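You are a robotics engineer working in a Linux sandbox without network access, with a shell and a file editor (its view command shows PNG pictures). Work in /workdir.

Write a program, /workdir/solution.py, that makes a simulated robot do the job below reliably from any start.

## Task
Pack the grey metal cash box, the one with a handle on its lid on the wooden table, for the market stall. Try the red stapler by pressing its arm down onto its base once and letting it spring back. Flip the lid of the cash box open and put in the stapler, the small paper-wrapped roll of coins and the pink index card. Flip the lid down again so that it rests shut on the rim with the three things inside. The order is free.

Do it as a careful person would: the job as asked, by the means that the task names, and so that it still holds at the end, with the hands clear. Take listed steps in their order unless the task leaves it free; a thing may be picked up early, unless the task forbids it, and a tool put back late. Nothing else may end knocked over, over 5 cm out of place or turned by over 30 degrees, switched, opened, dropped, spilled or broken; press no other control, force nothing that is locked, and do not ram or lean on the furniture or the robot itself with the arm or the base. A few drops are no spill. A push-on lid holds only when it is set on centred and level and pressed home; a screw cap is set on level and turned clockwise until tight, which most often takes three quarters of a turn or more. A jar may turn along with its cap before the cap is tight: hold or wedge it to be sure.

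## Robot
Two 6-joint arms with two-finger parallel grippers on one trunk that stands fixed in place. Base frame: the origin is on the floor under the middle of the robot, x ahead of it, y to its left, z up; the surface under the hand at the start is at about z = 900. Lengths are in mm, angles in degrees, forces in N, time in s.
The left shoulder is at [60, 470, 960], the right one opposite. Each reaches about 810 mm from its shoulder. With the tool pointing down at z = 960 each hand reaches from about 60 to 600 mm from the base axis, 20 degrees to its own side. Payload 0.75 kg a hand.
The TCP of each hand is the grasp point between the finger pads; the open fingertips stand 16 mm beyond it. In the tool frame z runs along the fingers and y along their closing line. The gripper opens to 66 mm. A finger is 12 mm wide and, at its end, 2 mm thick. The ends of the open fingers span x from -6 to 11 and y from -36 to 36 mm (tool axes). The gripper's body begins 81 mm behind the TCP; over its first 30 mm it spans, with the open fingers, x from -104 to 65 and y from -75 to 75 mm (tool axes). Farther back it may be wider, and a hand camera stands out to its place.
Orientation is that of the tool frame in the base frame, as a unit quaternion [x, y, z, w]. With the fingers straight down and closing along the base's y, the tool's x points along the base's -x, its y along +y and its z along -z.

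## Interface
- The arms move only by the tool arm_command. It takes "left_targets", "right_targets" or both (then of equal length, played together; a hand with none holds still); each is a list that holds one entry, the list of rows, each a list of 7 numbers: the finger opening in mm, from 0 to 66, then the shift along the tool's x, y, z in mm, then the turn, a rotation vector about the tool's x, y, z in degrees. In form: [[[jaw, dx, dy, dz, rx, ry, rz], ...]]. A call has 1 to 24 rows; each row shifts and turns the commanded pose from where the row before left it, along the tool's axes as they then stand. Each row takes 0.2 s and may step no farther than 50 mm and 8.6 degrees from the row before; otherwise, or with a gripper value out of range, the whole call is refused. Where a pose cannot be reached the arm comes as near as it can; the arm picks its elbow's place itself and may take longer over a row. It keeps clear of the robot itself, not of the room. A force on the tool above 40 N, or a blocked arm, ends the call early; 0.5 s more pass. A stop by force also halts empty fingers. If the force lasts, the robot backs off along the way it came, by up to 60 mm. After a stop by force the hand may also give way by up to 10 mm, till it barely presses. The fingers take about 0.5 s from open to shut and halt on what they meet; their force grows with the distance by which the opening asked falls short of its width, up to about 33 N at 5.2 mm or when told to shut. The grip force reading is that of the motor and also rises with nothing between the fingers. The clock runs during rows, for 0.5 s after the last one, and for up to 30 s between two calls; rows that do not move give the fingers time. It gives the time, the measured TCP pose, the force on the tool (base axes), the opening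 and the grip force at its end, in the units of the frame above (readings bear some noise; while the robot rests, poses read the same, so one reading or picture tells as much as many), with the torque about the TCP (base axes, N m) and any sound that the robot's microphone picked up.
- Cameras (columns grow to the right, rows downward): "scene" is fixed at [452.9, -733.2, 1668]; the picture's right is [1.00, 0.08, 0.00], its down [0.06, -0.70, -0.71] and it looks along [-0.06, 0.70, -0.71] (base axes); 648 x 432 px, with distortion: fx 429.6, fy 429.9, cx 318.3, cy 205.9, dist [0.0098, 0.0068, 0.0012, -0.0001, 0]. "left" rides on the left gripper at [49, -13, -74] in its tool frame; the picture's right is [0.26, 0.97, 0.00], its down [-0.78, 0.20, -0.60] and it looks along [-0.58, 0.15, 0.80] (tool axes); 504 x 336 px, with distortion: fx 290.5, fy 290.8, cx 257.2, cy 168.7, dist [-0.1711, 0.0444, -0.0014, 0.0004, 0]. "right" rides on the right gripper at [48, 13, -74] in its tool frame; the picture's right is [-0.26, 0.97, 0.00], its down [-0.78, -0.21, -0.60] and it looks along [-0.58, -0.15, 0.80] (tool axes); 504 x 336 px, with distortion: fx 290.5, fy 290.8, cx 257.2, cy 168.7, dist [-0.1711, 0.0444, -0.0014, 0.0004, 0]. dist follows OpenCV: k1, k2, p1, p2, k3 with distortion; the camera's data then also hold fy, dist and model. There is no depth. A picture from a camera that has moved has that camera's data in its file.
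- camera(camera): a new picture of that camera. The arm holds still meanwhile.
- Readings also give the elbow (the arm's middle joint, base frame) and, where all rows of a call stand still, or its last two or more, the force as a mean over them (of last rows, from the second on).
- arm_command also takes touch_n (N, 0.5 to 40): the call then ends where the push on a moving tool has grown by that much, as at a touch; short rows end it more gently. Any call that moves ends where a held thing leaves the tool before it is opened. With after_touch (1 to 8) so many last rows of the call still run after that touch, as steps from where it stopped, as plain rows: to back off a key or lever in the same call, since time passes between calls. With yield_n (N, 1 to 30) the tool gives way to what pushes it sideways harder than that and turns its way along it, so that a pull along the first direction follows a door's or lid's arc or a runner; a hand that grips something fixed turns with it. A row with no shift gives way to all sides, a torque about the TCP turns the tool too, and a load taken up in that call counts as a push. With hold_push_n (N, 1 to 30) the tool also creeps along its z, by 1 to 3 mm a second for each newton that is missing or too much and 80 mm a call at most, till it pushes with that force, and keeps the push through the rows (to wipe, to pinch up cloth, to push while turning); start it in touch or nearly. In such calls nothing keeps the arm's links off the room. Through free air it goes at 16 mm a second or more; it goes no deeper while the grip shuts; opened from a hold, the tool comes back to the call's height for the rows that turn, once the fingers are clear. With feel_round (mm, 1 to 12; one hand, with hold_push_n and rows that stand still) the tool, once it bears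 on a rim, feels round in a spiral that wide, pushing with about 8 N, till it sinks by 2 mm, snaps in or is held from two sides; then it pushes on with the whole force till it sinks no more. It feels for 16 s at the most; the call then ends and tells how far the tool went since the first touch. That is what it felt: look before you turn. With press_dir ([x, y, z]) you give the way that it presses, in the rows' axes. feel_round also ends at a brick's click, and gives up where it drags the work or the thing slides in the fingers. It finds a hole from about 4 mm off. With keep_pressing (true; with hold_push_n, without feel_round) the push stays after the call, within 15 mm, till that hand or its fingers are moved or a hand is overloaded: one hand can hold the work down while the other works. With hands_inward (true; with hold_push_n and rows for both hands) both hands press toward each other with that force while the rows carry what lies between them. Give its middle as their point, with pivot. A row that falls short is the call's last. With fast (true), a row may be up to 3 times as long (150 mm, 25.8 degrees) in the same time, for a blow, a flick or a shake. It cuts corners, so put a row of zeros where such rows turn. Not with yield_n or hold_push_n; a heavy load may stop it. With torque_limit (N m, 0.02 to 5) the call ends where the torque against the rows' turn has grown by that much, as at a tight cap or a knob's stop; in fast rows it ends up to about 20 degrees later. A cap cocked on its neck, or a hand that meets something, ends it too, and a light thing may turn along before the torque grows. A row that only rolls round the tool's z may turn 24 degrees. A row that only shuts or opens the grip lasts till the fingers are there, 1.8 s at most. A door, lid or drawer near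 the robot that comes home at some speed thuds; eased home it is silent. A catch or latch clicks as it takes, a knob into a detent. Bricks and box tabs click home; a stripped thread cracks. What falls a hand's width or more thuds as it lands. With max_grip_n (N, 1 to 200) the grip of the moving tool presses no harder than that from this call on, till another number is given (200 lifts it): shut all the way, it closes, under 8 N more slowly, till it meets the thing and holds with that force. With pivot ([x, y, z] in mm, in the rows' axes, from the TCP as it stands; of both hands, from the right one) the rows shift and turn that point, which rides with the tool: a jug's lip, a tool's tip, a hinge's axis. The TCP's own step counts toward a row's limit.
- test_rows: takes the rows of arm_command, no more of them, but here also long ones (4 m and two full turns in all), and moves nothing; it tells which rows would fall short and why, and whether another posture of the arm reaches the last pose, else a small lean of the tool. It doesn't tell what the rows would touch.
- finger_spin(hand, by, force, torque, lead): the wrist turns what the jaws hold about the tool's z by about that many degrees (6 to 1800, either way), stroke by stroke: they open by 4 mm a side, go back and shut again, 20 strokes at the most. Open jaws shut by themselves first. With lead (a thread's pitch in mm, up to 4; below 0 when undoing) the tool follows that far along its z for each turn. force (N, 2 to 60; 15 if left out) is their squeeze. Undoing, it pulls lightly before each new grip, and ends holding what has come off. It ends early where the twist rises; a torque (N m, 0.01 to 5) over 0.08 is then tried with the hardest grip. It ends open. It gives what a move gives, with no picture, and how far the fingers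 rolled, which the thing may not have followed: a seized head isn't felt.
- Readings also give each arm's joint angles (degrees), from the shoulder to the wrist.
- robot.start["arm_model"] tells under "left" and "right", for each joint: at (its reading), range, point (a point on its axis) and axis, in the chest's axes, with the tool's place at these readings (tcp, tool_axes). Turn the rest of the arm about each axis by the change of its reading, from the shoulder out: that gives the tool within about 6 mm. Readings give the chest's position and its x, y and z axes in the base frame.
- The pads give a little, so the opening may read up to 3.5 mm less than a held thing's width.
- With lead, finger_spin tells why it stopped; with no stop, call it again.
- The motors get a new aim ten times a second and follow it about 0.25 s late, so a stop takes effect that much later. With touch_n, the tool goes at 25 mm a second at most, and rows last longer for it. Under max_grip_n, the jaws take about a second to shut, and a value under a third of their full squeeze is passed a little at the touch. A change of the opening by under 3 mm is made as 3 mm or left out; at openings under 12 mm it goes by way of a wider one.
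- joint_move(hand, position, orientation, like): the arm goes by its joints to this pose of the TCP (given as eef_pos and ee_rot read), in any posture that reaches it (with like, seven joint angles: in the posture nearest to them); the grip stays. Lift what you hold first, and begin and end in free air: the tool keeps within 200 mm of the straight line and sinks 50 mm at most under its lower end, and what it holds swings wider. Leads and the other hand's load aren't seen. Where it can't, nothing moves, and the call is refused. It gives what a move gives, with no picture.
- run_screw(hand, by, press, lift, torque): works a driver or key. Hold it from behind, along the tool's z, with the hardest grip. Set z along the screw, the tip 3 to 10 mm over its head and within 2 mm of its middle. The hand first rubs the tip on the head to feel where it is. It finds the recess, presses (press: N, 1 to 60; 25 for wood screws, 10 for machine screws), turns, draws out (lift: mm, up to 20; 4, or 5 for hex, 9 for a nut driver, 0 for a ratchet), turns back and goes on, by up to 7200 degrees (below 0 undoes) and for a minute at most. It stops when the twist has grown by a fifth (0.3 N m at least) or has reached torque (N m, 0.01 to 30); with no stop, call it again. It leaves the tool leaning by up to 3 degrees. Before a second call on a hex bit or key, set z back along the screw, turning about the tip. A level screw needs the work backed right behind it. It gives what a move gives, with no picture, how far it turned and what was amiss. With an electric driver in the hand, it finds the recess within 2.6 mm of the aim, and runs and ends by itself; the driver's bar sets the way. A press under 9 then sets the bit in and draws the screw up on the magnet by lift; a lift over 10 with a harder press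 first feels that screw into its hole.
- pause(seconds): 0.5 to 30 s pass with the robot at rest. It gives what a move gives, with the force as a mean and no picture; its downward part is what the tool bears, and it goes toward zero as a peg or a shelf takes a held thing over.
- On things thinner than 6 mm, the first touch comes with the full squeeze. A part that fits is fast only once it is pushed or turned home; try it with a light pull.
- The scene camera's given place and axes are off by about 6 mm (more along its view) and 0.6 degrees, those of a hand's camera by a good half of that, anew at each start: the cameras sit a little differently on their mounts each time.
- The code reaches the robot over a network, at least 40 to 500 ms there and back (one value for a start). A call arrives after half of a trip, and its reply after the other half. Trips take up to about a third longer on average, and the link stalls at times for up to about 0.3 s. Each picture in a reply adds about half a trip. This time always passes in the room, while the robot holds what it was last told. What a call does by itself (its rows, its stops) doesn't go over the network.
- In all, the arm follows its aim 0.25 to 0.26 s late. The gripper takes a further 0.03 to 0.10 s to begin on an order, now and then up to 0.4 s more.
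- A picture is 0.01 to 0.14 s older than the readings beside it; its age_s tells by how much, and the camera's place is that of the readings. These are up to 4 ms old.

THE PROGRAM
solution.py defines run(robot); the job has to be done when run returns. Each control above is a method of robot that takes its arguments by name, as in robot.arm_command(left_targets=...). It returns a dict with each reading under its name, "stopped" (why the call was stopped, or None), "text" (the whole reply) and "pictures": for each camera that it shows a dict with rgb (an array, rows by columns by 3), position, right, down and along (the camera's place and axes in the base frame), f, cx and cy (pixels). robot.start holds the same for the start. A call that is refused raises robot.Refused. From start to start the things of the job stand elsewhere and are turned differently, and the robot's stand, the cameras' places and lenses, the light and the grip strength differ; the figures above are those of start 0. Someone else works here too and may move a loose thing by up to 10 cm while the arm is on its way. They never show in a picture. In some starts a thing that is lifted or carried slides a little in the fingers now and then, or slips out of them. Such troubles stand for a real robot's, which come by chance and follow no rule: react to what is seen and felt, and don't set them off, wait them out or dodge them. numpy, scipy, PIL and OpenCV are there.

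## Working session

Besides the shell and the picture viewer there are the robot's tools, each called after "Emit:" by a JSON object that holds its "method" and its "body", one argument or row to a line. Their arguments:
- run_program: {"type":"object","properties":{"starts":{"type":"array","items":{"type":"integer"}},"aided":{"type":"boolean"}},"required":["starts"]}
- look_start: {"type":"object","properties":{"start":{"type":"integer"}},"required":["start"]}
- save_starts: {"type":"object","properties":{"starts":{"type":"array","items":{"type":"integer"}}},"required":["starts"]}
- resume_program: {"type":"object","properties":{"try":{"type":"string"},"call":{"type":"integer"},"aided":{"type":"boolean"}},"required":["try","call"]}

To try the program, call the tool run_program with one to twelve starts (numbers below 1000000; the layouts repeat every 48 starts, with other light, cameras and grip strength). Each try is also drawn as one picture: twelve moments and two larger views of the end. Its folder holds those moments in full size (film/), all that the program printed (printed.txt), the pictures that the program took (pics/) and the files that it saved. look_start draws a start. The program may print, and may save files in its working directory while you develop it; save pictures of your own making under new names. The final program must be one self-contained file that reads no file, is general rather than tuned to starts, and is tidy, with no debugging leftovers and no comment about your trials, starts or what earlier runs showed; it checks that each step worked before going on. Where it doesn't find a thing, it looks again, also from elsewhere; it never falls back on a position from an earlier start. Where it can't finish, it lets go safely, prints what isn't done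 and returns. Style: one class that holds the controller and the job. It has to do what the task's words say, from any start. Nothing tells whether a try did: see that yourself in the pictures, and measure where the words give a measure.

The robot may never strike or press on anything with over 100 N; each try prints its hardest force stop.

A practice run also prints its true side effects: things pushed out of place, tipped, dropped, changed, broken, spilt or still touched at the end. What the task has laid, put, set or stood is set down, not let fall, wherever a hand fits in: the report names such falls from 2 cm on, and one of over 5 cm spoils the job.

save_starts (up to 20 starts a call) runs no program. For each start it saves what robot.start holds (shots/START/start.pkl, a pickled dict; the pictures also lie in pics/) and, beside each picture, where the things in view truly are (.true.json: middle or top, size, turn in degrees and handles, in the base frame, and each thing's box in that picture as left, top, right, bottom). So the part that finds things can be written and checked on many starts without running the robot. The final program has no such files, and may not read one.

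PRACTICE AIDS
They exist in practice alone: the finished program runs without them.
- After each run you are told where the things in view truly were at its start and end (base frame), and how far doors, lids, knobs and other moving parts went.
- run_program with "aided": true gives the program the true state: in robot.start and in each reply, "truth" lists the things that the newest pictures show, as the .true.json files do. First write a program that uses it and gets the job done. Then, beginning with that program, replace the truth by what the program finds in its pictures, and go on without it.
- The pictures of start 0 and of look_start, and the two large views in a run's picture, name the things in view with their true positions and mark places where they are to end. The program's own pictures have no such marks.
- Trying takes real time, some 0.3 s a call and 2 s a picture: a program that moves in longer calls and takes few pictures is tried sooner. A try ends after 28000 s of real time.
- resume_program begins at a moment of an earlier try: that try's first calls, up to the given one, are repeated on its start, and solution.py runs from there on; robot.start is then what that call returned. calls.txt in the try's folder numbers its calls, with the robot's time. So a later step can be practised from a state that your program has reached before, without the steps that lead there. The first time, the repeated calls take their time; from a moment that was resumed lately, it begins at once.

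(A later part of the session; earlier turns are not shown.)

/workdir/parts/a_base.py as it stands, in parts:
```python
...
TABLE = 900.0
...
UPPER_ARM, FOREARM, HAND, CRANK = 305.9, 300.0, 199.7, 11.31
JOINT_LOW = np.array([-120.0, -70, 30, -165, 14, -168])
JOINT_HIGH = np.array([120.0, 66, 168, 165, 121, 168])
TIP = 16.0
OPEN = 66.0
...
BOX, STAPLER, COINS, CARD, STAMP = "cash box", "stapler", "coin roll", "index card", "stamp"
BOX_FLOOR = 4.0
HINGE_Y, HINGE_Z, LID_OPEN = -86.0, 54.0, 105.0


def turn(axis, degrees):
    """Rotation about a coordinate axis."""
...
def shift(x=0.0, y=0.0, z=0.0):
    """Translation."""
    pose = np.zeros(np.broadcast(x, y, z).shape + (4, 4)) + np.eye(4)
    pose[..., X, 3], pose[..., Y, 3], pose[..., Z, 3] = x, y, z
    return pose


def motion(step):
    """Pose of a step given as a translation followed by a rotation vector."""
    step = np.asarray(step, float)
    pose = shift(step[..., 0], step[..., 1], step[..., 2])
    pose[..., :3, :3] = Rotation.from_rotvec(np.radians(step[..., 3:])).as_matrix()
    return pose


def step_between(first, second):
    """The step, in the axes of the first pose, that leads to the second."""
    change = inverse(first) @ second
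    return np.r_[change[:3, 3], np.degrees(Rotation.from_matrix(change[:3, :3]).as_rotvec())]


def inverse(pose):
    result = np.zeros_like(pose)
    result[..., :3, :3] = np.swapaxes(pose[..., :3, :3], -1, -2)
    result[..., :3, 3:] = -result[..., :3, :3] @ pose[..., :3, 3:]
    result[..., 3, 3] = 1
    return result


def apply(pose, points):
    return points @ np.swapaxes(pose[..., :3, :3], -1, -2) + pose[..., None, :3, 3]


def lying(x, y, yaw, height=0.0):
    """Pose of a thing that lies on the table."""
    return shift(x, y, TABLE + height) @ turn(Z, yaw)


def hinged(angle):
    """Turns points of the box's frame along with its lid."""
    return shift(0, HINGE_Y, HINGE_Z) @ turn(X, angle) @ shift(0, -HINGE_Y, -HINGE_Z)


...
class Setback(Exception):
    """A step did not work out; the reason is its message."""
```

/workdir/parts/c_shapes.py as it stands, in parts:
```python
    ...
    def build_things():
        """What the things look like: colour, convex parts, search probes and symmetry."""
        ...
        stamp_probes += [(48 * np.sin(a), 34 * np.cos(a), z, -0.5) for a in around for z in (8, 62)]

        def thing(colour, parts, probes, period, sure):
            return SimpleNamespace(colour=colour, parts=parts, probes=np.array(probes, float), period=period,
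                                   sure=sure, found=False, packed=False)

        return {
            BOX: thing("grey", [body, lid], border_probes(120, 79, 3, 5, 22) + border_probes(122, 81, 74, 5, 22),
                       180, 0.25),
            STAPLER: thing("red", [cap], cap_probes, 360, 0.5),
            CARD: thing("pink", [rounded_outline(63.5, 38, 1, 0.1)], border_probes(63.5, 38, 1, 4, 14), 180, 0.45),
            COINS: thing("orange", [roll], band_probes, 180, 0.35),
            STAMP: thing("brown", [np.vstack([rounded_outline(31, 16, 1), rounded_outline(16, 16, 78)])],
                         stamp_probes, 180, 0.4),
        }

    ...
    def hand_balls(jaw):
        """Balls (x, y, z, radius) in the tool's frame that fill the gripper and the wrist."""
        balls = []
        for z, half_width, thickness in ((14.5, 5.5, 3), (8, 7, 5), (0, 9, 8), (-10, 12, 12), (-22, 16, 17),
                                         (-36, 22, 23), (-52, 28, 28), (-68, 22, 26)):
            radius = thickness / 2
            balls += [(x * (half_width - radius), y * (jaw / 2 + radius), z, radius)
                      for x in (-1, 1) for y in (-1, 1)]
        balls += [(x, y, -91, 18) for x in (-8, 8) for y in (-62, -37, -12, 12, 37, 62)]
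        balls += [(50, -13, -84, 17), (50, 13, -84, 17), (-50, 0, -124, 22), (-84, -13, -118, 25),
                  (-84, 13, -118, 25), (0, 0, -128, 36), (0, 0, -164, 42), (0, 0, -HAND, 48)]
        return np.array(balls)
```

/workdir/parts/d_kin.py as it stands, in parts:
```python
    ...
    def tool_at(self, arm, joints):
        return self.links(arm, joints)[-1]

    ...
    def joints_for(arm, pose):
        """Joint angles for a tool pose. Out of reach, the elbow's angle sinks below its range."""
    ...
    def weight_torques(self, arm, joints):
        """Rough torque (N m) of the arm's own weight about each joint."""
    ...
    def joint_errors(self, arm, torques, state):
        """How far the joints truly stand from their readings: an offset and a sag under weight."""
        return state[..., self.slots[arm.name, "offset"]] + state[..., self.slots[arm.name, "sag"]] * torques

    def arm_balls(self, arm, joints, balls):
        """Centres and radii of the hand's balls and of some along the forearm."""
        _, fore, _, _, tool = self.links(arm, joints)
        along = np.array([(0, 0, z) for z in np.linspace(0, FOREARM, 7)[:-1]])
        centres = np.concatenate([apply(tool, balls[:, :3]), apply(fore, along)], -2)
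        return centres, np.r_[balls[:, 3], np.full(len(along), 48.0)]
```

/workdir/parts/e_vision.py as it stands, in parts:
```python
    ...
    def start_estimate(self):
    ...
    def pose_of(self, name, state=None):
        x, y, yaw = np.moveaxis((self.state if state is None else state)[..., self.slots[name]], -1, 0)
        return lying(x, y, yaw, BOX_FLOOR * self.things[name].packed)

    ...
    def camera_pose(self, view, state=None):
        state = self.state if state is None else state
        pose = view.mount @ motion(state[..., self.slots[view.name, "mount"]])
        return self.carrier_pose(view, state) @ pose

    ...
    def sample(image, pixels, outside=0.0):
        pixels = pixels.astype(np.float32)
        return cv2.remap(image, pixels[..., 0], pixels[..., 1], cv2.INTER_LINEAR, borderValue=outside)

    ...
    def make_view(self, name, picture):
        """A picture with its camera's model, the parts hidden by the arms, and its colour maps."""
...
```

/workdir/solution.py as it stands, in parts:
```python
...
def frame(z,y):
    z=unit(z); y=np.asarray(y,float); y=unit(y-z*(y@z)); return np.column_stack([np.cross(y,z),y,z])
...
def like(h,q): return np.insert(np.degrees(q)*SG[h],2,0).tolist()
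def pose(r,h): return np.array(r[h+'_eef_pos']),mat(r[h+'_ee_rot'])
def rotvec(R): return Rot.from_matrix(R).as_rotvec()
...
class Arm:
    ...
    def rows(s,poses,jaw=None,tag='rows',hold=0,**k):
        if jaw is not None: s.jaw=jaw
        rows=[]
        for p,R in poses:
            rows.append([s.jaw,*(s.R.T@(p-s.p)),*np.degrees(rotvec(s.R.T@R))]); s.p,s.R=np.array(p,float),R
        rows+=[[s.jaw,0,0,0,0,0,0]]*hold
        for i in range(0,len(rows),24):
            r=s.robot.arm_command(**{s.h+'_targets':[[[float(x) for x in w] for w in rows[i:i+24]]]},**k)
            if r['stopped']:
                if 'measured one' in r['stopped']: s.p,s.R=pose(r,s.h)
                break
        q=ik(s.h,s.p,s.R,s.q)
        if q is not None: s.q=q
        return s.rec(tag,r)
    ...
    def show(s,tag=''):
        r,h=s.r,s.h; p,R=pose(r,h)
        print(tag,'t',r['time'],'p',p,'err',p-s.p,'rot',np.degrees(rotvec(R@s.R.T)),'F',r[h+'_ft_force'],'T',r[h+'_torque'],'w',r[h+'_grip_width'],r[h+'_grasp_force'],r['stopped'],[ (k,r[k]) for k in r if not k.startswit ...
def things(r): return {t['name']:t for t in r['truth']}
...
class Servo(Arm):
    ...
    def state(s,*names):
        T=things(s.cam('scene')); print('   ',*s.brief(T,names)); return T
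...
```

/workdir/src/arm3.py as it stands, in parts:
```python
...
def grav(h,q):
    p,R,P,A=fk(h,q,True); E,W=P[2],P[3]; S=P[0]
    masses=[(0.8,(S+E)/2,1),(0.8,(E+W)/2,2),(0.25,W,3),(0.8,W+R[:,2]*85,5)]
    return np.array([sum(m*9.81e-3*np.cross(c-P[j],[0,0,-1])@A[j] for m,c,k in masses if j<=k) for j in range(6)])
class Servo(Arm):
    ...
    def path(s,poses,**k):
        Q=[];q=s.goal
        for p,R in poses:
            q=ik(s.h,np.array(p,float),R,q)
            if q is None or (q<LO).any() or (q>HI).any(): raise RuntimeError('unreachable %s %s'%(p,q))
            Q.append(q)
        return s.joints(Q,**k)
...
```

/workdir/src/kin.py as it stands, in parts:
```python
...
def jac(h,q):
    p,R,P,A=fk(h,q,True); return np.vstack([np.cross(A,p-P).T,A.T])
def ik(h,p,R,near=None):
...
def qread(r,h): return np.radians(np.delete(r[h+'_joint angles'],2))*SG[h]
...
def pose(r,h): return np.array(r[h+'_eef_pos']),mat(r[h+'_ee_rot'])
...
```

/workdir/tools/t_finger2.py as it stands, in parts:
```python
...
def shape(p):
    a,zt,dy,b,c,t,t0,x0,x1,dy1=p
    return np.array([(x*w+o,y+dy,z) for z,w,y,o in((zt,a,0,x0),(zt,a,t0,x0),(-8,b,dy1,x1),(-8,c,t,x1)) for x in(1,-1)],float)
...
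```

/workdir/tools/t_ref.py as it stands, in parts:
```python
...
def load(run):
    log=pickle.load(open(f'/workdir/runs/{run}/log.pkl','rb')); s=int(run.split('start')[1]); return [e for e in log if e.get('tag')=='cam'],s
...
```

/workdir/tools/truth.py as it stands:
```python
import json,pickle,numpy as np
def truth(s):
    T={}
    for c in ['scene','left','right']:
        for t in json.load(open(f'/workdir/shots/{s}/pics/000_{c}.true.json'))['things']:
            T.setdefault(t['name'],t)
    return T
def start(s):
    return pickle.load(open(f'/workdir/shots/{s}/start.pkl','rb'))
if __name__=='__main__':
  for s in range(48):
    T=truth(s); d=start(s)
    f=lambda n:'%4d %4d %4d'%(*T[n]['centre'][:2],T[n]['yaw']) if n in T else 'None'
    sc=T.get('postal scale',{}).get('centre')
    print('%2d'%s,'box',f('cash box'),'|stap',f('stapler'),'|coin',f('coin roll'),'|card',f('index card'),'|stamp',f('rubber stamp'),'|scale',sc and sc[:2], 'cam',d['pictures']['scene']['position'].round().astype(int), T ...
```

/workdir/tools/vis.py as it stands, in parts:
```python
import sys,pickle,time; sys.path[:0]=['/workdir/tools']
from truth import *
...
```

View /workdir/view/v.png

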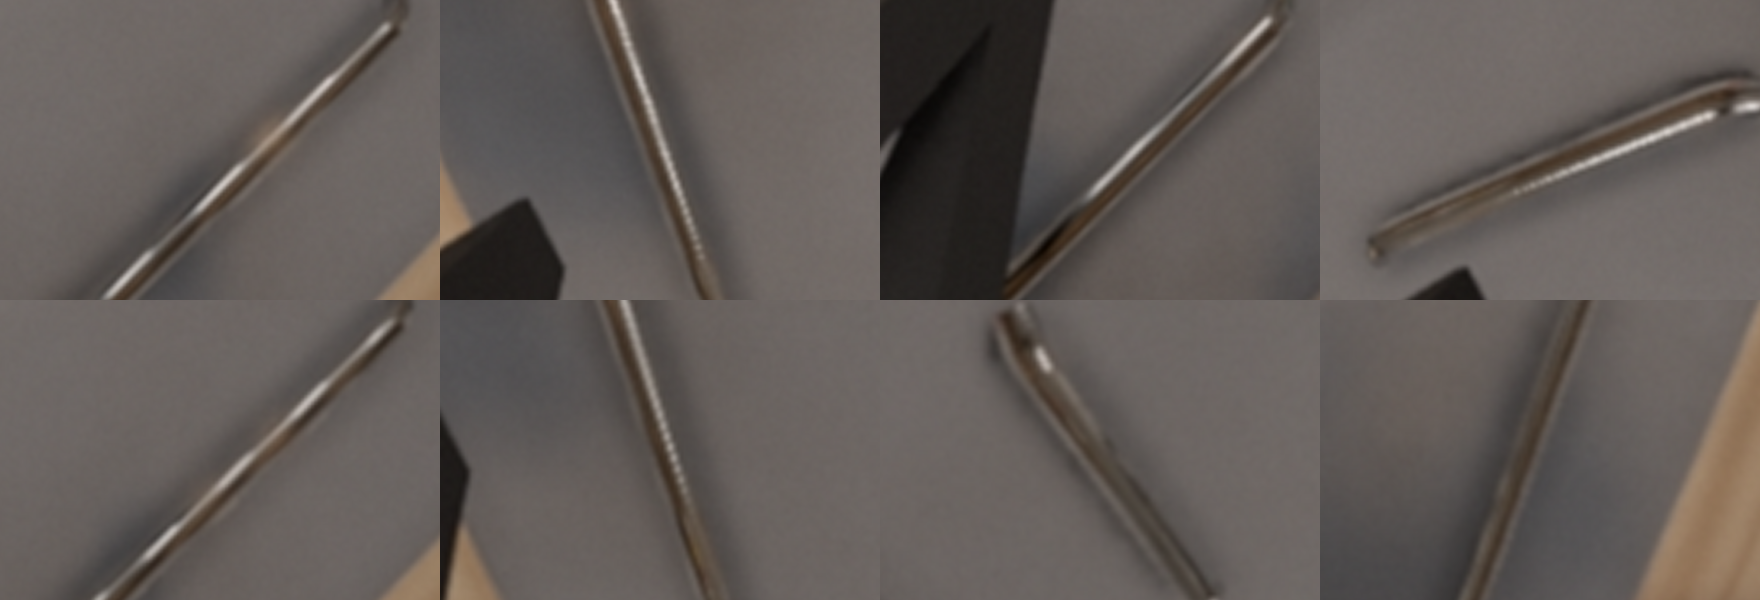

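```bash
cd /workdir; cat > tools/an7.py <<'E'
import sys,pickle; sys.path[:0]=['/workdir/src']
from kin import *
A=[];B=[];G=[];D=[]
exec(open('/workdir/src/arm3.py').read())
for run in('011_start3','012_start3','009_start3'):
  for e in pickle.load(open(f'/workdir/runs/{run}/log.pkl','rb')):
    if 'qc' not in e or e['r']['stopped']: continue
    r,h=e['r'],e['h']; q=ik(h,*pose(r,h),qread(r,h)); J=jac(h,q).copy(); J[:3]/=1000
    A.append(J.T@np.r_[r[h+'_ft_force'],r[h+'_torque']]); B.append(np.degrees(q-e['qc'])); G.append(grav(h,q)); D.append(e['dir'])
A,B,G,D=map(np.array,(A,B,G,D)); print(len(A))
for j in range(6):
    for name,M in(('k',B[:,[j]]),('k,g,1',np.c_[B[:,j],G[:,j],np.ones(len(A))])):
        c=np.linalg.lstsq(M,A[:,j],rcond=None)[0]; print(j,name,c.round(3).tolist(),'res %.3f'%np.std(A[:,j]-M@c),'sd %.3f'%A[:,j].std(),end=' | ')
    print('g range',G[:,j].min().round(1),G[:,j].max().round(1))
E
python3 tools/an7.py; grep -E "coin|grip|lift|^in |down " runs/012_start3/printed.txt | head -9 | cut -c1-200; grep -i -E "press" runs/009_start3/printed.txt | head -20 | cut -c1-200
```

```text
134
0 k [0.852] res 1.544 sd 1.555 | 0 k,g,1 [0.737, 0.0, 0.145] res 1.544 sd 1.555 | g range 0.0 0.0
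1 k [1.727] res 3.445 sd 4.704 | 1 k,g,1 [3.072, 0.193, -4.724] res 3.067 sd 4.704 | g range 2.9 10.0
2 k [4.663] res 3.040 sd 4.855 | 2 k,g,1 [5.71, 0.336, -3.282] res 2.950 sd 4.855 | g range 2.4 4.9
3 k [0.335] res 0.577 sd 0.595 | 3 k,g,1 [0.139, 0.604, -0.008] res 0.564 sd 0.595 | g range -0.5 0.4
4 k [0.226] res 2.789 sd 2.786 | 4 k,g,1 [-0.269, 3.331, 0.141] res 2.694 sd 2.786 | g range -0.5 0.5
5 k [0.06] res 0.059 sd 0.063 | 5 k,g,1 [0.06, 0.0, 0.005] res 0.059 sd 0.063 | g range -0.0 0.0
at coin t 186.7 p [ 444.3 -128.8  922.7] e [-0.   0.2  0.2] F [1 5 7] w 33.8 0.2  ('coin ', 449.0, -129.0, 912.0, -90.0, 0)
grip t 188.2 p [ 444.8 -128.4  921.9] e [ 0.5  0.6 -0.6] F [1 2 6] w 23.2 26.9  ('coin ', 451.0, -129.0, 913.0, -91.0, 3)
lift t 190.4 p [ 432.6 -130.3  994.6] e [-1.8 -1.3 -7.9] F [  0  -1 -12] w 23.2 27.3  ('coin ', 438.0, -131.0, 985.0, -91.0, 4)
in t 195.2 p [ 558.1 -150.3  931.2] e [-1.9 -0.3 -3.8] F [5 2 4] w 23.2 26.9  ('coin ', 564.0, -149.0, 923.0, -80.0, 3)
down t 196.4 p [ 558.2 -150.3  927.6] e [-1.8 -0.3 -3.4] F [4 3 4] w 23.2 26.4  ('coin ', 565.0, -149.0, 920.0, -80.0, 3)
down t 197.7 p [ 558.9 -149.5  924.9] e [-1.1  0.5 -2.1] F [5 3 7] w 23.2 26.8  ('coin ', 565.0, -149.0, 917.0, -80.0, 3)
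down t 199.0 p [ 559.8 -149.   924.8] e [-0.2  1.   1.8] F [0 0 6] w 23.2 27.2  ('coin ', 566.0, -148.0, 917.0, -80.0, 2)
down t 200.2 p [ 560.5 -148.4  924.4] e [0.5 1.6 5.4] F [ 1  2 10] w 23.2 26.7  ('coin ', 567.0, -147.0, 917.0, -80.0, 2)
open t 202.5 p [ 560.7 -148.6  924.5] e [0.7 1.4 5.5] F [4 1 0] w 36.3 0.1  ('coin ', 566.0, -148.0, 916.0, -80.0, 0)
press t 33.9 p [376.9  96.6 976.2] e [0.9 0.6 1.2] F [ 4 -3  6] w 12.1 0.0  ('r arm', -0.0)
press t 35.2 p [377.1  96.2 971. ] e [1.1 0.2 1. ] F [ 3 -3 10] w 12.4 0.4  ('r arm', -0.0)
press t 36.5 p [376.3  95.8 967.9] e [ 0.3 -0.2  2.9] F [ 4 -4 13] w 12.7 1.3  ('r arm', 1.5)
press t 37.7 p [375.1  95.6 963. ] e [-0.9 -0.4  3. ] F [ 4 -6 18] w 13.0 2.4  ('r arm', 4.1)
press t 39.0 p [374.8  95.8 961.3] e [-1.2 -0.2  6.3] F [ 4 -3 17] w 13.0 2.1  ('r arm', 5.0)
press t 40.3 p [374.4  95.4 959. ] e [-1.6 -0.6  9. ] F [ 3 -4 22] w 13.3 3.1  ('r arm', 6.2)
press t 41.5 p [374.2  95.6 957.3] e [-1.8 -0.4 12.3] F [ 2 -4 23] w 13.3 3.0  ('r arm', 7.2)
press t 42.8 p [373.7  95.2 955. ] e [-2.3 -0.8 15. ] F [-1  0 26] w 13.6 4.1  ('r arm', 8.4)
press t 44.1 p [373.8  95.1 953.9] e [-2.2 -0.9 18.9] F [-1 -1 30] w 13.9 5.0  ('heard', 'thud') ('r arm', 9.0)
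press t 45.3 p [373.9  95.  953.9] e [-2.1 -1.  23.9] F [ 0  0 36] w 13.9 5.2  ('r arm', 9.0)
press t 46.6 p [374.   94.7 953.8] e [-2.  -1.3 28.8] F [-5  4 39] w 14.3 6.5  ('r arm', 9.0)
```

```bash
cd /workdir; cat > parts/b_class.py <<'E'
class CashBoxPacker:
    """Controls the two arms, one at a time, and does the job with them."""

    def __init__(self, robot):
        self.robot = robot
        self.random = np.random.default_rng(0)
        self.things = self.build_things()
        self.arms = {name: SimpleNamespace(name=name, shoulder=np.array([60.0, y, 960.0]), jaw=OPEN, load=None,
                                           heading=np.ones(6), bias=np.zeros((2, 6)))
                     for name, y in (("left", 470), ("right", -470))}
        self.wood = {}
        self.lid = 0.0
        self.edge = None
        self.left_end = 170.0
        self.start_estimate()
        self.note(robot.start)
        for arm in self.arms.values():
            arm.home = arm.read
            arm.sight = self.make_view(arm.name, robot.start["pictures"][arm.name])

E
cat > parts/f_motion.py <<'E'
    # ---------------------------------------------------------------- moving
    # Goals are true joint angles. The commands add the joints' estimated errors, their
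    # friction and sag, and a bias that is learned from where the arm comes to rest.

    def note(self, reply):
        self.heard = str(reply.get("heard", ""))
        for arm in self.arms.values():
            arm.measured = shift(*reply[arm.name + "_eef_pos"])
            arm.measured[:3, :3] = Rotation.from_quat(reply[arm.name + "_ee_rot"]).as_matrix()
            arm.read = self.joints_for(arm, arm.measured)
            arm.width = reply[arm.name + "_grip_width"]

    def true_joints(self, arm):
        return arm.read + self.joint_errors(arm, self.weight_torques(arm, arm.read), self.state)

    def tool(self, arm):
        return self.tool_at(arm, self.true_joints(arm))

    def anchor(self, arm):
        """Make the commanded pose, which all rows start from, a known one."""
        arm.command = arm.measured
        self.note(self.robot.joint_move(hand=arm.name, position=arm.command[:3, 3].tolist(),
                                        orientation=Rotation.from_matrix(arm.command[:3, :3]).as_quat().tolist()))
        arm.goal = self.true_joints(arm)

    def send(self, arm, poses, **options):
        """Command tool poses, in rows of an allowed length."""
        rows = []
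        for pose in poses:
            step = step_between(arm.command, pose)
            for left in range(int(max(np.linalg.norm(step[:3]) / 48, np.linalg.norm(step[3:]) / 8.3)) + 1, 0, -1):
                step = step_between(arm.command, pose) / left
                rows.append([float(arm.jaw)] + step.tolist())
                arm.command = arm.command @ motion(step)
        for first in range(0, len(rows), 24):
            reply = self.robot.arm_command(**{arm.name + "_targets": [rows[first:first + 24]]}, **options)
            self.note(reply)
            if reply["stopped"]:
                arm.command, arm.goal = arm.measured, self.true_joints(arm)
                if "measured" not in reply["stopped"]:
                    self.anchor(arm)
                raise Setback(reply["stopped"])

    def drive(self, arm, path, free=True):
        """Go through joint positions. In touch with something (not free), the misses teach nothing."""
        reference = self.true_joints(arm) if free else arm.goal
        commands = []
        for joints in path:
            moving = abs(joints - reference) > DEAD_BAND
            arm.heading = np.where(moving, np.sign(joints - reference), arm.heading)
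            reference = np.where(moving | ((joints - reference) * arm.heading > 0), joints, reference)
            torques = self.weight_torques(arm, joints)
            lag = (SAG * torques - (FRICTION + LOAD_FRICTION * abs(torques)) * arm.heading
                   + np.where(arm.heading > 0, *arm.bias))
            commands.append(self.tool_at(arm, joints - self.joint_errors(arm, torques, self.state) - lag))
        self.send(arm, commands)
        arm.goal = path[-1]
        if free:
            miss = np.clip(self.true_joints(arm) - arm.goal, -0.9, 0.9)
            arm.bias += np.where(miss * arm.heading < 0, 0.8, 0.4) * miss * [arm.heading > 0, arm.heading < 0]

    @staticmethod
    def eased(count):
        """Shares of a move's way, with short last steps."""
        return np.r_[np.arange(1, count), count - 0.5, count - 0.2, count] / count

    def glide(self, arm, poses, pace=20.0, free=True):
        """Go through one or more tool poses on straight lines, by about pace mm a row."""
        poses, last, way = np.reshape(poses, (-1, 4, 4)), self.tool_at(arm, arm.goal), []
        for number, pose in enumerate(poses, 1):
            step = step_between(last, pose)
            count = int(max(np.linalg.norm(step[:3]) / pace, np.linalg.norm(step[3:]) / 5)) + 1
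            shares = self.eased(count) if number == len(poses) else np.arange(1, count + 1) / count
            way.extend(last @ motion(shares[:, None] * step))
            last = pose
        path = self.joints_for(arm, np.array(way))
        if ((path < JOINT_LOW - JOINT_RESERVE) | (path > JOINT_HIGH + JOINT_RESERVE)).any():
            raise Setback("the way is out of reach")
        self.drive(arm, path, free)

    def settle(self, arm, tolerance=1.5):
        """Correct what is left between the goal and where the tool rests."""
        for _ in range(3):
            if np.linalg.norm((self.tool(arm) - self.tool_at(arm, arm.goal))[:3, 3]) < tolerance:
                return
            self.drive(arm, [arm.goal] * 2)

    def set_jaw(self, arm, opening):
        if opening != arm.jaw:
            arm.jaw = opening
            self.send(arm, [arm.command] * 2)

    def travel(self, arm, target):
        """Go to joint angles through free air, by a detour where the straight way is not clear."""
        start = self.true_joints(arm)
        jaw = max(arm.jaw, arm.width)
        shares = np.linspace(0, 1, 13)[:, None]

        def gaps(paths):
            return self.gaps(arm, paths, jaw, self.blocks(self.lid, without=[arm.load]), self.load_balls(arm))

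        ends = gaps(np.array([start, target]))
        wanted = np.minimum(ends[0] + 120 * shares[:, 0], ends[1] + 120 * (1 - shares[:, 0])).clip(None, 15) - 3

        def bent(shares, *bulge):
            bulge = np.stack(bulge, -1)[..., None, :]
            return (start + shares * (target - start) + bulge[..., :6] * np.sin(np.pi * shares)
                    + bulge[..., 6:] * np.sin(2 * np.pi * shares))

        def recipe(*bulge):
            paths = bent(shares, *bulge)
            inside = np.minimum(paths - JOINT_LOW, JOINT_HIGH - paths) + JOINT_RESERVE
            return [inside / 2, (gaps(paths) - wanted) / 3], np.square(bulge).sum(0) / 1000

        bulge = np.zeros(12)
        if (gaps(bent(shares, *bulge)) < wanted).any():
            bulge = self.best([self.optimise(recipe, [(-45, 45)] * 6 + [(-20, 20)] * 6, 300)], "no clear way").values
        tools = self.tool_at(arm, bent(shares, *bulge))
        steps = np.array([step_between(*pair) for pair in zip(tools, tools[1:])])
        rows = np.maximum(np.linalg.norm(steps[:, :3], axis=1) / 36, np.linalg.norm(steps[:, 3:], axis=1) / 7)
        rows = np.r_[0, np.cumsum(rows + 1e-6)]
        marks = np.interp(self.eased(int(rows[-1]) + 1) * rows[-1], rows, shares[:, 0])
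        self.drive(arm, bent(marks[:, None], *bulge))

    def take_turn(self, arm):
        """Park the other arm, so that this one has the table to itself."""
        for other in self.arms.values():
            if other is not arm and abs(other.read - other.home).max() > 8:
                self.travel(other, other.home)

E
cat > parts/g_room.py <<'E'
    # -------------------------------------------------------------- planning
    # A recipe turns a batch of trial values into slacks and a dislike. A slack under 0
    # rules a trial out; from 1 on it is comfortable.

    def blocks(self, lid, without=()):
        """Boxes that the arms keep clear of: name, pose and half sizes."""
        near, far = (self.edge, self.edge) if self.edge else (280, 400)
        fixed = [("table", (near, 1400), (-1200, 1200), (400, TABLE)),
                 ("stand", (-500, 195), (-700, 700), (400, 835)),
                 ("tray", (near + 190, 1400), (-1200, 1200), (400, TABLE + 28)),
                 ("scales", (near + 20, 1400), (-1200, -440), (400, TABLE + 22)),
                 ("machines", (near + 400, 1400), (-1200, 1200), (400, 1800)),
                 ("shelves", (near + 150, 1400), (self.left_end, 1200), (400, 2000))]
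        fixed += [("arm base", (0, 120), (y - 60, y + 60), (400, 1010)) for y in (470, -470)]
        if not self.edge:
            fixed.append(("unseen", (near, 1400), (-1200, 1200), (400, TABLE + 150)))
        blocks = [(name, shift(*np.mean(spans, 1)), np.ptp(spans, axis=1) / 2) for name, *spans in fixed]
        for name, thing in self.things.items():
            if thing.found and name not in without:
                pose = self.pose_of(name)
                blocks += [(name, pose @ shift(*middle), half) for middle, half in thing.blocks]
                if name == BOX:
                    pose = pose @ hinged(lid)
                    blocks += [("lid", pose @ shift(*middle), half) for middle, half in LID_BLOCKS]
        return [block for block in blocks if block[0] not in without]

    def load_balls(self, arm):
        """The balls of what the arm carries, in the tool's frame."""
        if arm.load is None:
            return None
        balls = self.things[arm.load].balls
        return apply(arm.grip, balls[:, :3]), balls[:, 3]

    @staticmethod
    def distances(points, pose, half):
        """How far points lie outside a box (below 0: inside)."""
        local = abs(apply(inverse(pose).astype(np.float32), points)) - np.float32(half)
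        x, y, z = local[..., X], local[..., Y], local[..., Z]
        outside = np.sqrt(np.maximum(x, 0) ** 2 + np.maximum(y, 0) ** 2 + np.maximum(z, 0) ** 2)
        return outside + np.minimum(np.maximum(np.maximum(x, y), z), 0)

    def gaps(self, arm, joints, jaw, blocks, load=None, touch=None):
        """The least room around the arm, beyond a margin that grows away from the fingertips.

        touch tells, by a block's name, up to how many mm from their tips the fingers may touch it.
        """
        balls = self.hand_balls(jaw)
        centres, radii = self.arm_balls(arm, joints, balls)
        depths = np.r_[TIP - balls[:, Z], np.full(len(radii) - len(balls), 300)]
        radii = radii + np.interp(depths, [0, 110, 300], [1, 5, 12])
        if load is not None:
            centres = np.concatenate([centres, apply(self.tool_at(arm, joints), load[0])], -2)
            radii, depths = np.r_[radii, load[1] + 2], np.r_[depths, np.full(len(load[1]), 300)]
        centres, least = centres.astype(np.float32), np.inf
        for name, pose, half in blocks:
            first = np.searchsorted(np.maximum.accumulate(depths), (touch or {}).get(name, 0))
            room = self.distances(centres[..., first:, :], pose, half) - np.float32(radii[first:])
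            least = np.minimum(least, room.min(-1))
        return least

    def slacks(self, arm, poses, jaw, blocks, load=None, touch=None):
        """Slacks of a run of tool poses: joint ranges, joint jumps and room."""
        joints = self.joints_for(arm, poses)
        inside = np.minimum(joints - JOINT_LOW, JOINT_HIGH - joints) / 14
        jumps = (70 - abs(np.diff(joints, axis=-2))) / 25
        room = self.gaps(arm, joints, jaw, blocks, load, touch) / 10
        return [inside.min(-2), jumps.min((-2, -1), initial=1), room.min(-1)]

    def optimise(self, recipe, bounds, count=600):
        """Breed the best values within bounds."""
        low, high = np.array(bounds, float).T
        values = self.random.uniform(low, high, (3 * count, len(low)))
        for spread in (0.3, 0.2, 0.14, 0.1, 0.07, 0.05, 0.035, 0.025, 0.015, 0):
            slacks, dislike = recipe(*values.T)
            slacks = np.hstack([np.reshape(slack, (len(values), -1)) for slack in slacks])
            costs = (np.clip(1 - slacks, 0, 1) ** 2 + 10 * np.maximum(-slacks, 0) + 3 * (slacks < 0)).sum(1) + dislike
            order = np.argsort(costs)[:count // 20]
            plan = SimpleNamespace(values=values[order[0]], cost=costs[order[0]], slack=slacks[order[0]].min())
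            values = np.repeat(values[order], 20, axis=0)
            noise = self.random.normal(size=values.shape) * (self.random.random(values.shape) < 0.5)
            noise[::20] = 0
            values = np.clip(values + spread * (high - low) * noise, low, high)
        return plan

    @staticmethod
    def best(plans, complaint):
        plans = [plan for plan in plans if plan.slack >= 0]
        if not plans:
            raise Setback(complaint)
        return min(plans, key=lambda plan: plan.cost)

E
python3 - <<'E'
s=open('parts/a_base.py').read()
s=s.replace('''JOINT_LOW = np.array([-120.0, -70, 30, -165, 14, -168])
JOINT_HIGH = np.array([120.0, 66, 168, 165, 121, 168])
''','''JOINT_LOW = np.array([-110.0, -65, 52, -155, 18, -160])
JOINT_HIGH = np.array([110.0, 62, 158, 155, 117, 160])
JOINT_RESERVE = np.array([10, 5, 12, 10, 7, 8])
DEAD_BAND = np.array([0.12, 0.15, 0.2, 0.35, 0.35, 0.6])
FRICTION = np.array([0.15, 0.1, 0.1, 0.2, 0.25, 0.2])
LOAD_FRICTION = np.array([0, 0.1, 0.07, 0, 0, 0])
SAG = np.array([0, 0.14, 0.1, 0, 0, 0])
''')
s=s.replace('''HINGE_Y, HINGE_Z, LID_OPEN = -86.0, 54.0, 105.0
''','''HINGE_Y, HINGE_Z, LID_OPEN = -86.0, 54.0, 105.0
LID_BLOCKS = [((0, 0, 78), (120, 79, 4)), ((0, 82, 65), (124, 2, 11)), ((0, -82, 65), (124, 2, 11)),
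              ((123, 0, 65), (2, 83, 11)), ((-123, 0, 65), (2, 83, 11)), ((0, 0, 85), (47, 5, 5))]
''')
s=s.replace('''def lying(''','''def aimed(azimuth, tilt, roll):
    """Tool orientation: tilted from straight down toward an azimuth, then rolled."""
    return turn(Z, azimuth) @ turn(Y, 180 - tilt) @ turn(Z, roll)


def lying(''')
open('parts/a_base.py','w').write(s)
s=open('parts/c_shapes.py').read()
s=s.replace('''        def thing(colour, parts, probes, period, sure):
            return SimpleNamespace(colour=colour, parts=parts, probes=np.array(probes, float), period=period,
                                   sure=sure, found=False, packed=False)
''','''        walls = [((0, 0, 2), (119, 78, 2))] + [((0, y, 27), (124, 4.5, 26)) for y in (-79.5, 79.5)]
        walls += [((x, 0, 27), (4.5, 83, 26)) for x in (-120.5, 120.5)]
        stapler_balls = [(x, 0, z, 19) for x, top in ((-57, 22), (-20, 33), (20, 38), (57, 38)) for z in (19, top)]
        card_balls = [(x, y, 1, 1) for x in np.linspace(-63, 63, 5) for y in (-37, 0, 37)]
        roll_balls = [(x, 0, 12.5, 12.5) for x in (-24, 0, 24)]

        def thing(colour, parts, probes, period, sure, blocks, balls=()):
            return SimpleNamespace(colour=colour, parts=parts, probes=np.array(probes, float), period=period,
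                                   sure=sure, blocks=blocks, balls=np.array(balls), found=False, packed=False)
''')
s=s.replace("180, 0.25),","180, 0.25, walls),").replace("360, 0.5),","360, 0.5, [((0, 0, 28.5), (75, 19, 28.5))], stapler_balls),")
s=s.replace("180, 0.45),","180, 0.45,\n                        [((0, 0, 0.5), (63.5, 38, 0.5))], card_balls),").replace("180, 0.35),","180, 0.35, [((0, 0, 12.5), (35, 13, 12.5))], roll_balls),")
s=s.replace("stamp_probes, 180, 0.4),","stamp_probes, 180, 0.4, [((0, 0, 43), (38, 26, 43))]),")
s=s.replace("balls += [(x * (half_width - radius), y * (jaw / 2 + radius), z, radius)","middle = np.interp(z, [-12, 16], [0, 2.8])\n            balls += [(middle + x * (half_width - radius), y * (jaw / 2 + radius), z, radius)")
open('parts/c_shapes.py','w').write(s)
E
cat > parts/h_look.py <<'E'
    # --------------------------------------------------------------- looking

    def picture(self, name):
        return self.make_view(name, self.robot.camera(camera=name)["pictures"][name])

    def in_sight(self, view, cameras, points):
        """Which points a camera would show, neither behind its fingers nor behind the box."""
        seen = apply(inverse(cameras), points)
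        pixels = self.pixels(view, seen).reshape(-1, len(points), 2)
        shown = (self.sample(view.hidden, pixels, 1) < 0.1).reshape(seen.shape[:-1])
        if self.things[BOX].found:
            box = self.pose_of(BOX)
            for pose, half in ((box @ shift(z=26), (116, 75, 24)), (box @ hinged(self.lid) @ shift(z=66), (118, 77, 11))):
                eyes = apply(inverse(pose), cameras[..., None, :3, 3])
                rays = apply(inverse(pose), points) - eyes + 1e-6
                hits = np.stack([(-np.array(half) - eyes) / rays, (half - eyes) / rays])
                enter, leave = hits.min(0).max(-1), hits.max(0).min(-1)
                shown &= (enter > leave) | (enter > 1) | (leave < 0)
        return shown

    def look_at(self, arm, points, distance, near=None, tilts=(0, 45)):
        """Take a picture of points, from about a distance and from a posture close to given joints."""
        near = self.true_joints(arm) if near is None else near
        middle, blocks = points.mean(0), self.blocks(self.lid)
        mount = arm.sight.mount @ motion(self.state[self.slots[arm.name, "mount"]])

        def cameras(azimuth, tilt, roll, away, nod):
            return shift(*middle) @ aimed(azimuth, tilt, roll) @ shift(z=-away) @ turn(X, nod)

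        def recipe(*values):
            tools = cameras(*values) @ inverse(mount)
            missed = 1 - self.in_sight(arm.sight, cameras(*values), points).mean(-1)
            detour = np.square((self.joints_for(arm, tools) - near) / [40, 40, 40, 70, 70, 120]).sum(-1)
            return (self.slacks(arm, tools[:, None], OPEN, blocks),
                    8 * missed + 0.3 * detour + 3 * np.log(values[3] / distance) ** 2)

        bounds = [(-180, 180), tilts, (-270, 270), (0.7 * distance, 2.2 * distance), (-22, 8)]
        plan = self.best([self.optimise(recipe, bounds, 300)], "no place to look from")
        self.take_turn(arm)
        self.set_jaw(arm, OPEN)
        self.travel(arm, self.joints_for(arm, cameras(*plan.values) @ inverse(mount)))
        return self.picture(arm.name)

E
cat > tools/build.py <<'E'
import sys,glob
main=''.join(open(f).read() for f in sorted(glob.glob('/workdir/parts/*.py')))
if len(sys.argv)>1: main+='\n'+open('/workdir/tools/devlog.py').read()+''.join(open(f).read() for f in sys.argv[1:])
open('/workdir/solution.py','w').write(main); compile(main,'s','exec'); print(main.count('\n'),'lines')
E
cat > tools/devlog.py <<'E'
import pickle, faulthandler, traceback, time
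np.set_printoptions(precision=1, suppress=True, linewidth=200)
class Tap:
    def __init__(s, robot): s.robot=robot; s.start=robot.start; s.Refused=robot.Refused; s.log=[('start',{},robot.start)]; s.last=robot.start; s.truth={t['name']:t for t in robot.start.get('truth',[])}
    def __getattr__(s, name):
        def call(**k):
            r=getattr(s.robot,name)(**k); s.log.append((name,k,r))
            if name!='camera': s.last=r
            s.truth.update({t['name']:t for t in r.get('truth',[])})
            return r
        return call
def dev(robot, job, seconds=2400):
    faulthandler.dump_traceback_later(seconds, exit=True); tap=Tap(robot)
    try: job(tap)
    except Exception: print(traceback.format_exc()[-900:])
    finally: pickle.dump(tap.log,open('log.pkl','wb')); faulthandler.cancel_dump_traceback_later()
E
cat > exp/f1.py <<'E'
def job(robot):
    p=CashBoxPacker(robot); p.picture('scene')
    for h,strips in (('left',(330,120)),('right',(-470,-260,-60))):
        arm=p.arms[h]; p.anchor(arm)
        for y in strips:
            pts=np.array([(x,y+d,TABLE+20) for x in np.linspace(280,680 if abs(y)<300 else 540,7) for d in np.linspace(-170,170,7)])
            t=time.time(); w=p.look_at(arm,pts,380); c=p.camera_pose(w); print(h,y,c[:3,3],c[:3,2],'%.2f'%p.in_sight(w,c,pts).mean(),arm.read,(p.tool(arm)-p.tool_at(arm,arm.goal))[:3,3],robot.last['time'])
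def run(robot): dev(robot,job,600)
E
cat > tools/fake.py <<'E'
# kinematic stand-in for the robot (no physics; pictures are the start's)
import sys; sys.path[:0]=['/workdir/tools']
from truth import *
from scipy.spatial.transform import Rotation as R_
class Fake:
    class Refused(Exception): pass
    def __init__(s,n):
        s.start=start(n); s.r={k:v for k,v in s.start.items() if k!='pictures'}; s.r['stopped']=None; s.pose={h:(np.array(s.r[h+'_eef_pos'],float),R_.from_quat(s.r[h+'_ee_rot'])) for h in('left','right')}
    def reply(s):
        for h,(p,R) in s.pose.items(): s.r[h+'_eef_pos']=p.tolist(); s.r[h+'_ee_rot']=R.as_quat().tolist()
        return dict(s.r)
    def joint_move(s,hand,position,orientation): s.pose[hand]=(np.array(position),R_.from_quat(orientation)); return s.reply()
    def arm_command(s,**k):
        for h in s.pose:
            for w in k.get(h+'_targets',[[]])[0]:
                assert np.linalg.norm(w[1:4])<=50 and np.linalg.norm(w[4:])<=8.6 and 0<=w[0]<=66,w
                p,R=s.pose[h]; s.pose[h]=(p+R.apply(w[1:4]),R*R_.from_rotvec(w[4:],degrees=True)); s.r[h+'_grip_width']=w[0]; s.r['time']+=.2
        s.r['time']+=.8; return s.reply()
    def camera(s,camera):
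        pic=dict(s.start['pictures'][camera])
        if camera!='scene':
            p0,R0=np.array(s.start[camera+'_eef_pos']),R_.from_quat(s.start[camera+'_ee_rot']); p,R=s.pose[camera]; D=R*R0.inv()
            pic['position']=p+D.apply(pic['position']-p0)
            for a in('right','down','along'): pic[a]=D.apply(pic[a])
        return {'pictures':{camera:pic}}
if __name__=='__main__':
    import os; os.chdir('/tmp'); exec(open('/workdir/solution.py').read()); run(Fake(int(sys.argv[1])))
E
python3 tools/build.py exp/f1.py; time python3 tools/fake.py 3
```

```text
829 lines
left 330 [ 272.3  371.  1353.5] [ 0.3  0.1 -1. ] 0.98 [  1.5 -28.2  83.9 -31.2  96.8 -96.6] [-2.3 -0.1  7.3] 4.000000000000001
left 120 [ 248.7  332.2 1253.8] [ 0.5 -0.5 -0.7] 0.96 [ -9.9 -19.9  96.4 -44.   96.  -18.1] [-0.2 -1.   0.6] 7.600000000000003
right -470 [ 229.  -550.7 1289.1] [ 0.4  0.2 -0.9] 1.00 [  3.9 -31.4  93.2 -23.7 103.4 -86.8] [-1.2 -0.3  2.3] 14.599999999999987
right -260 [ 233.4 -497.9 1263.4] [ 0.5  0.5 -0.7] 0.94 [ 16.9 -42.5 104.4 -13.5  84.8 -89.2] [0.1 1.1 0.4] 16.799999999999983
right -60 [ 369.2 -358.2 1249.2] [ 0.3  0.6 -0.7] 0.96 [  31.2  -27.3  108.9  -13.1   43.9 -121.6] [-0.2  0.7  0.5] 19.599999999999977
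real	0m3.042s
user	0m3.687s
sys	0m0.196s
```

```bash
cd /workdir; python3 - <<'E'
s=open('parts/h_look.py').read()
s=s.replace("near=None, tilts=(0, 45)):","near=None, azimuths=(-180, 180), tilts=(0, 45)):").replace("bounds = [(-180, 180), tilts,","bounds = [azimuths, tilts,")
open('parts/h_look.py','w').write(s)
s=open('exp/f1.py').read()
s=s.replace("def run(","""        pts=np.array([(x,(260 if h=='left' else -200)+d,TABLE) for x in (270,340,410) for d in np.linspace(-140,140,7)])
        w=p.look_at(arm,pts,300,azimuths=(140,220),tilts=(15,40)); c=p.camera_pose(w); print(h,c[:3,3],c[:3,2],'%.2f'%p.in_sight(w,c,pts).mean(),arm.read,(p.tool(arm)-p.tool_at(arm,arm.goal))[:3,3],robot.last['time'])
def run(""")
s=s.replace("print(h,","0 and print(h,")
open('exp/f1.py','w').write(s)
E
sed 's/0 and print/print/' exp/f1.py > /tmp/f1.py; python3 tools/build.py /tmp/f1.py; python3 tools/fake.py 3; python3 tools/build.py exp/f1.py
```

```text
831 lines
left 330 [ 272.3  371.  1353.5] [ 0.3  0.1 -1. ] 0.98 [  1.5 -28.2  83.9 -31.2  96.8 -96.6] [-2.3 -0.1  7.3] 4.000000000000001
left 120 [ 248.7  332.2 1253.8] [ 0.5 -0.5 -0.7] 0.96 [ -9.9 -19.9  96.4 -44.   96.  -18.1] [-0.2 -1.   0.6] 7.600000000000003
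left [ 393.8  305.1 1162.8] [-0.2 -0.2 -1. ] 0.86 [ -19.1  -16.7  111.1  -23.2   59.  -146.9] [ 0.1 -0.   0.2] 12.79999999999999
right -470 [ 292.4 -418.9 1302.2] [ 0.3 -0.2 -0.9] 0.96 [-13.3 -27.3  91.1  27.6  96.2  79.2] [-1.9  0.5  3.4] 22.199999999999964
right -260 [ 432.3 -527.7 1294.2] [ 0.1  0.6 -0.8] 0.98 [-22.9 -15.1  92.2  48.8  73.  146.4] [ 0.2 -0.5  1. ] 25.999999999999954
right -60 [ 324.2 -328.6 1230.9] [ 0.4  0.6 -0.7] 0.98 [ 4.5 -6.5 95.8 59.8 94.6 20.2] [-1.5  0.8  0.5] 31.399999999999938
right [ 412.4 -259.5 1184. ] [-0.2  0.2 -0.9] 1.00 [12.3  4.3 92.1 53.  87.6 84.7] [2.  0.6 3.9] 34.59999999999996
831 lines
```

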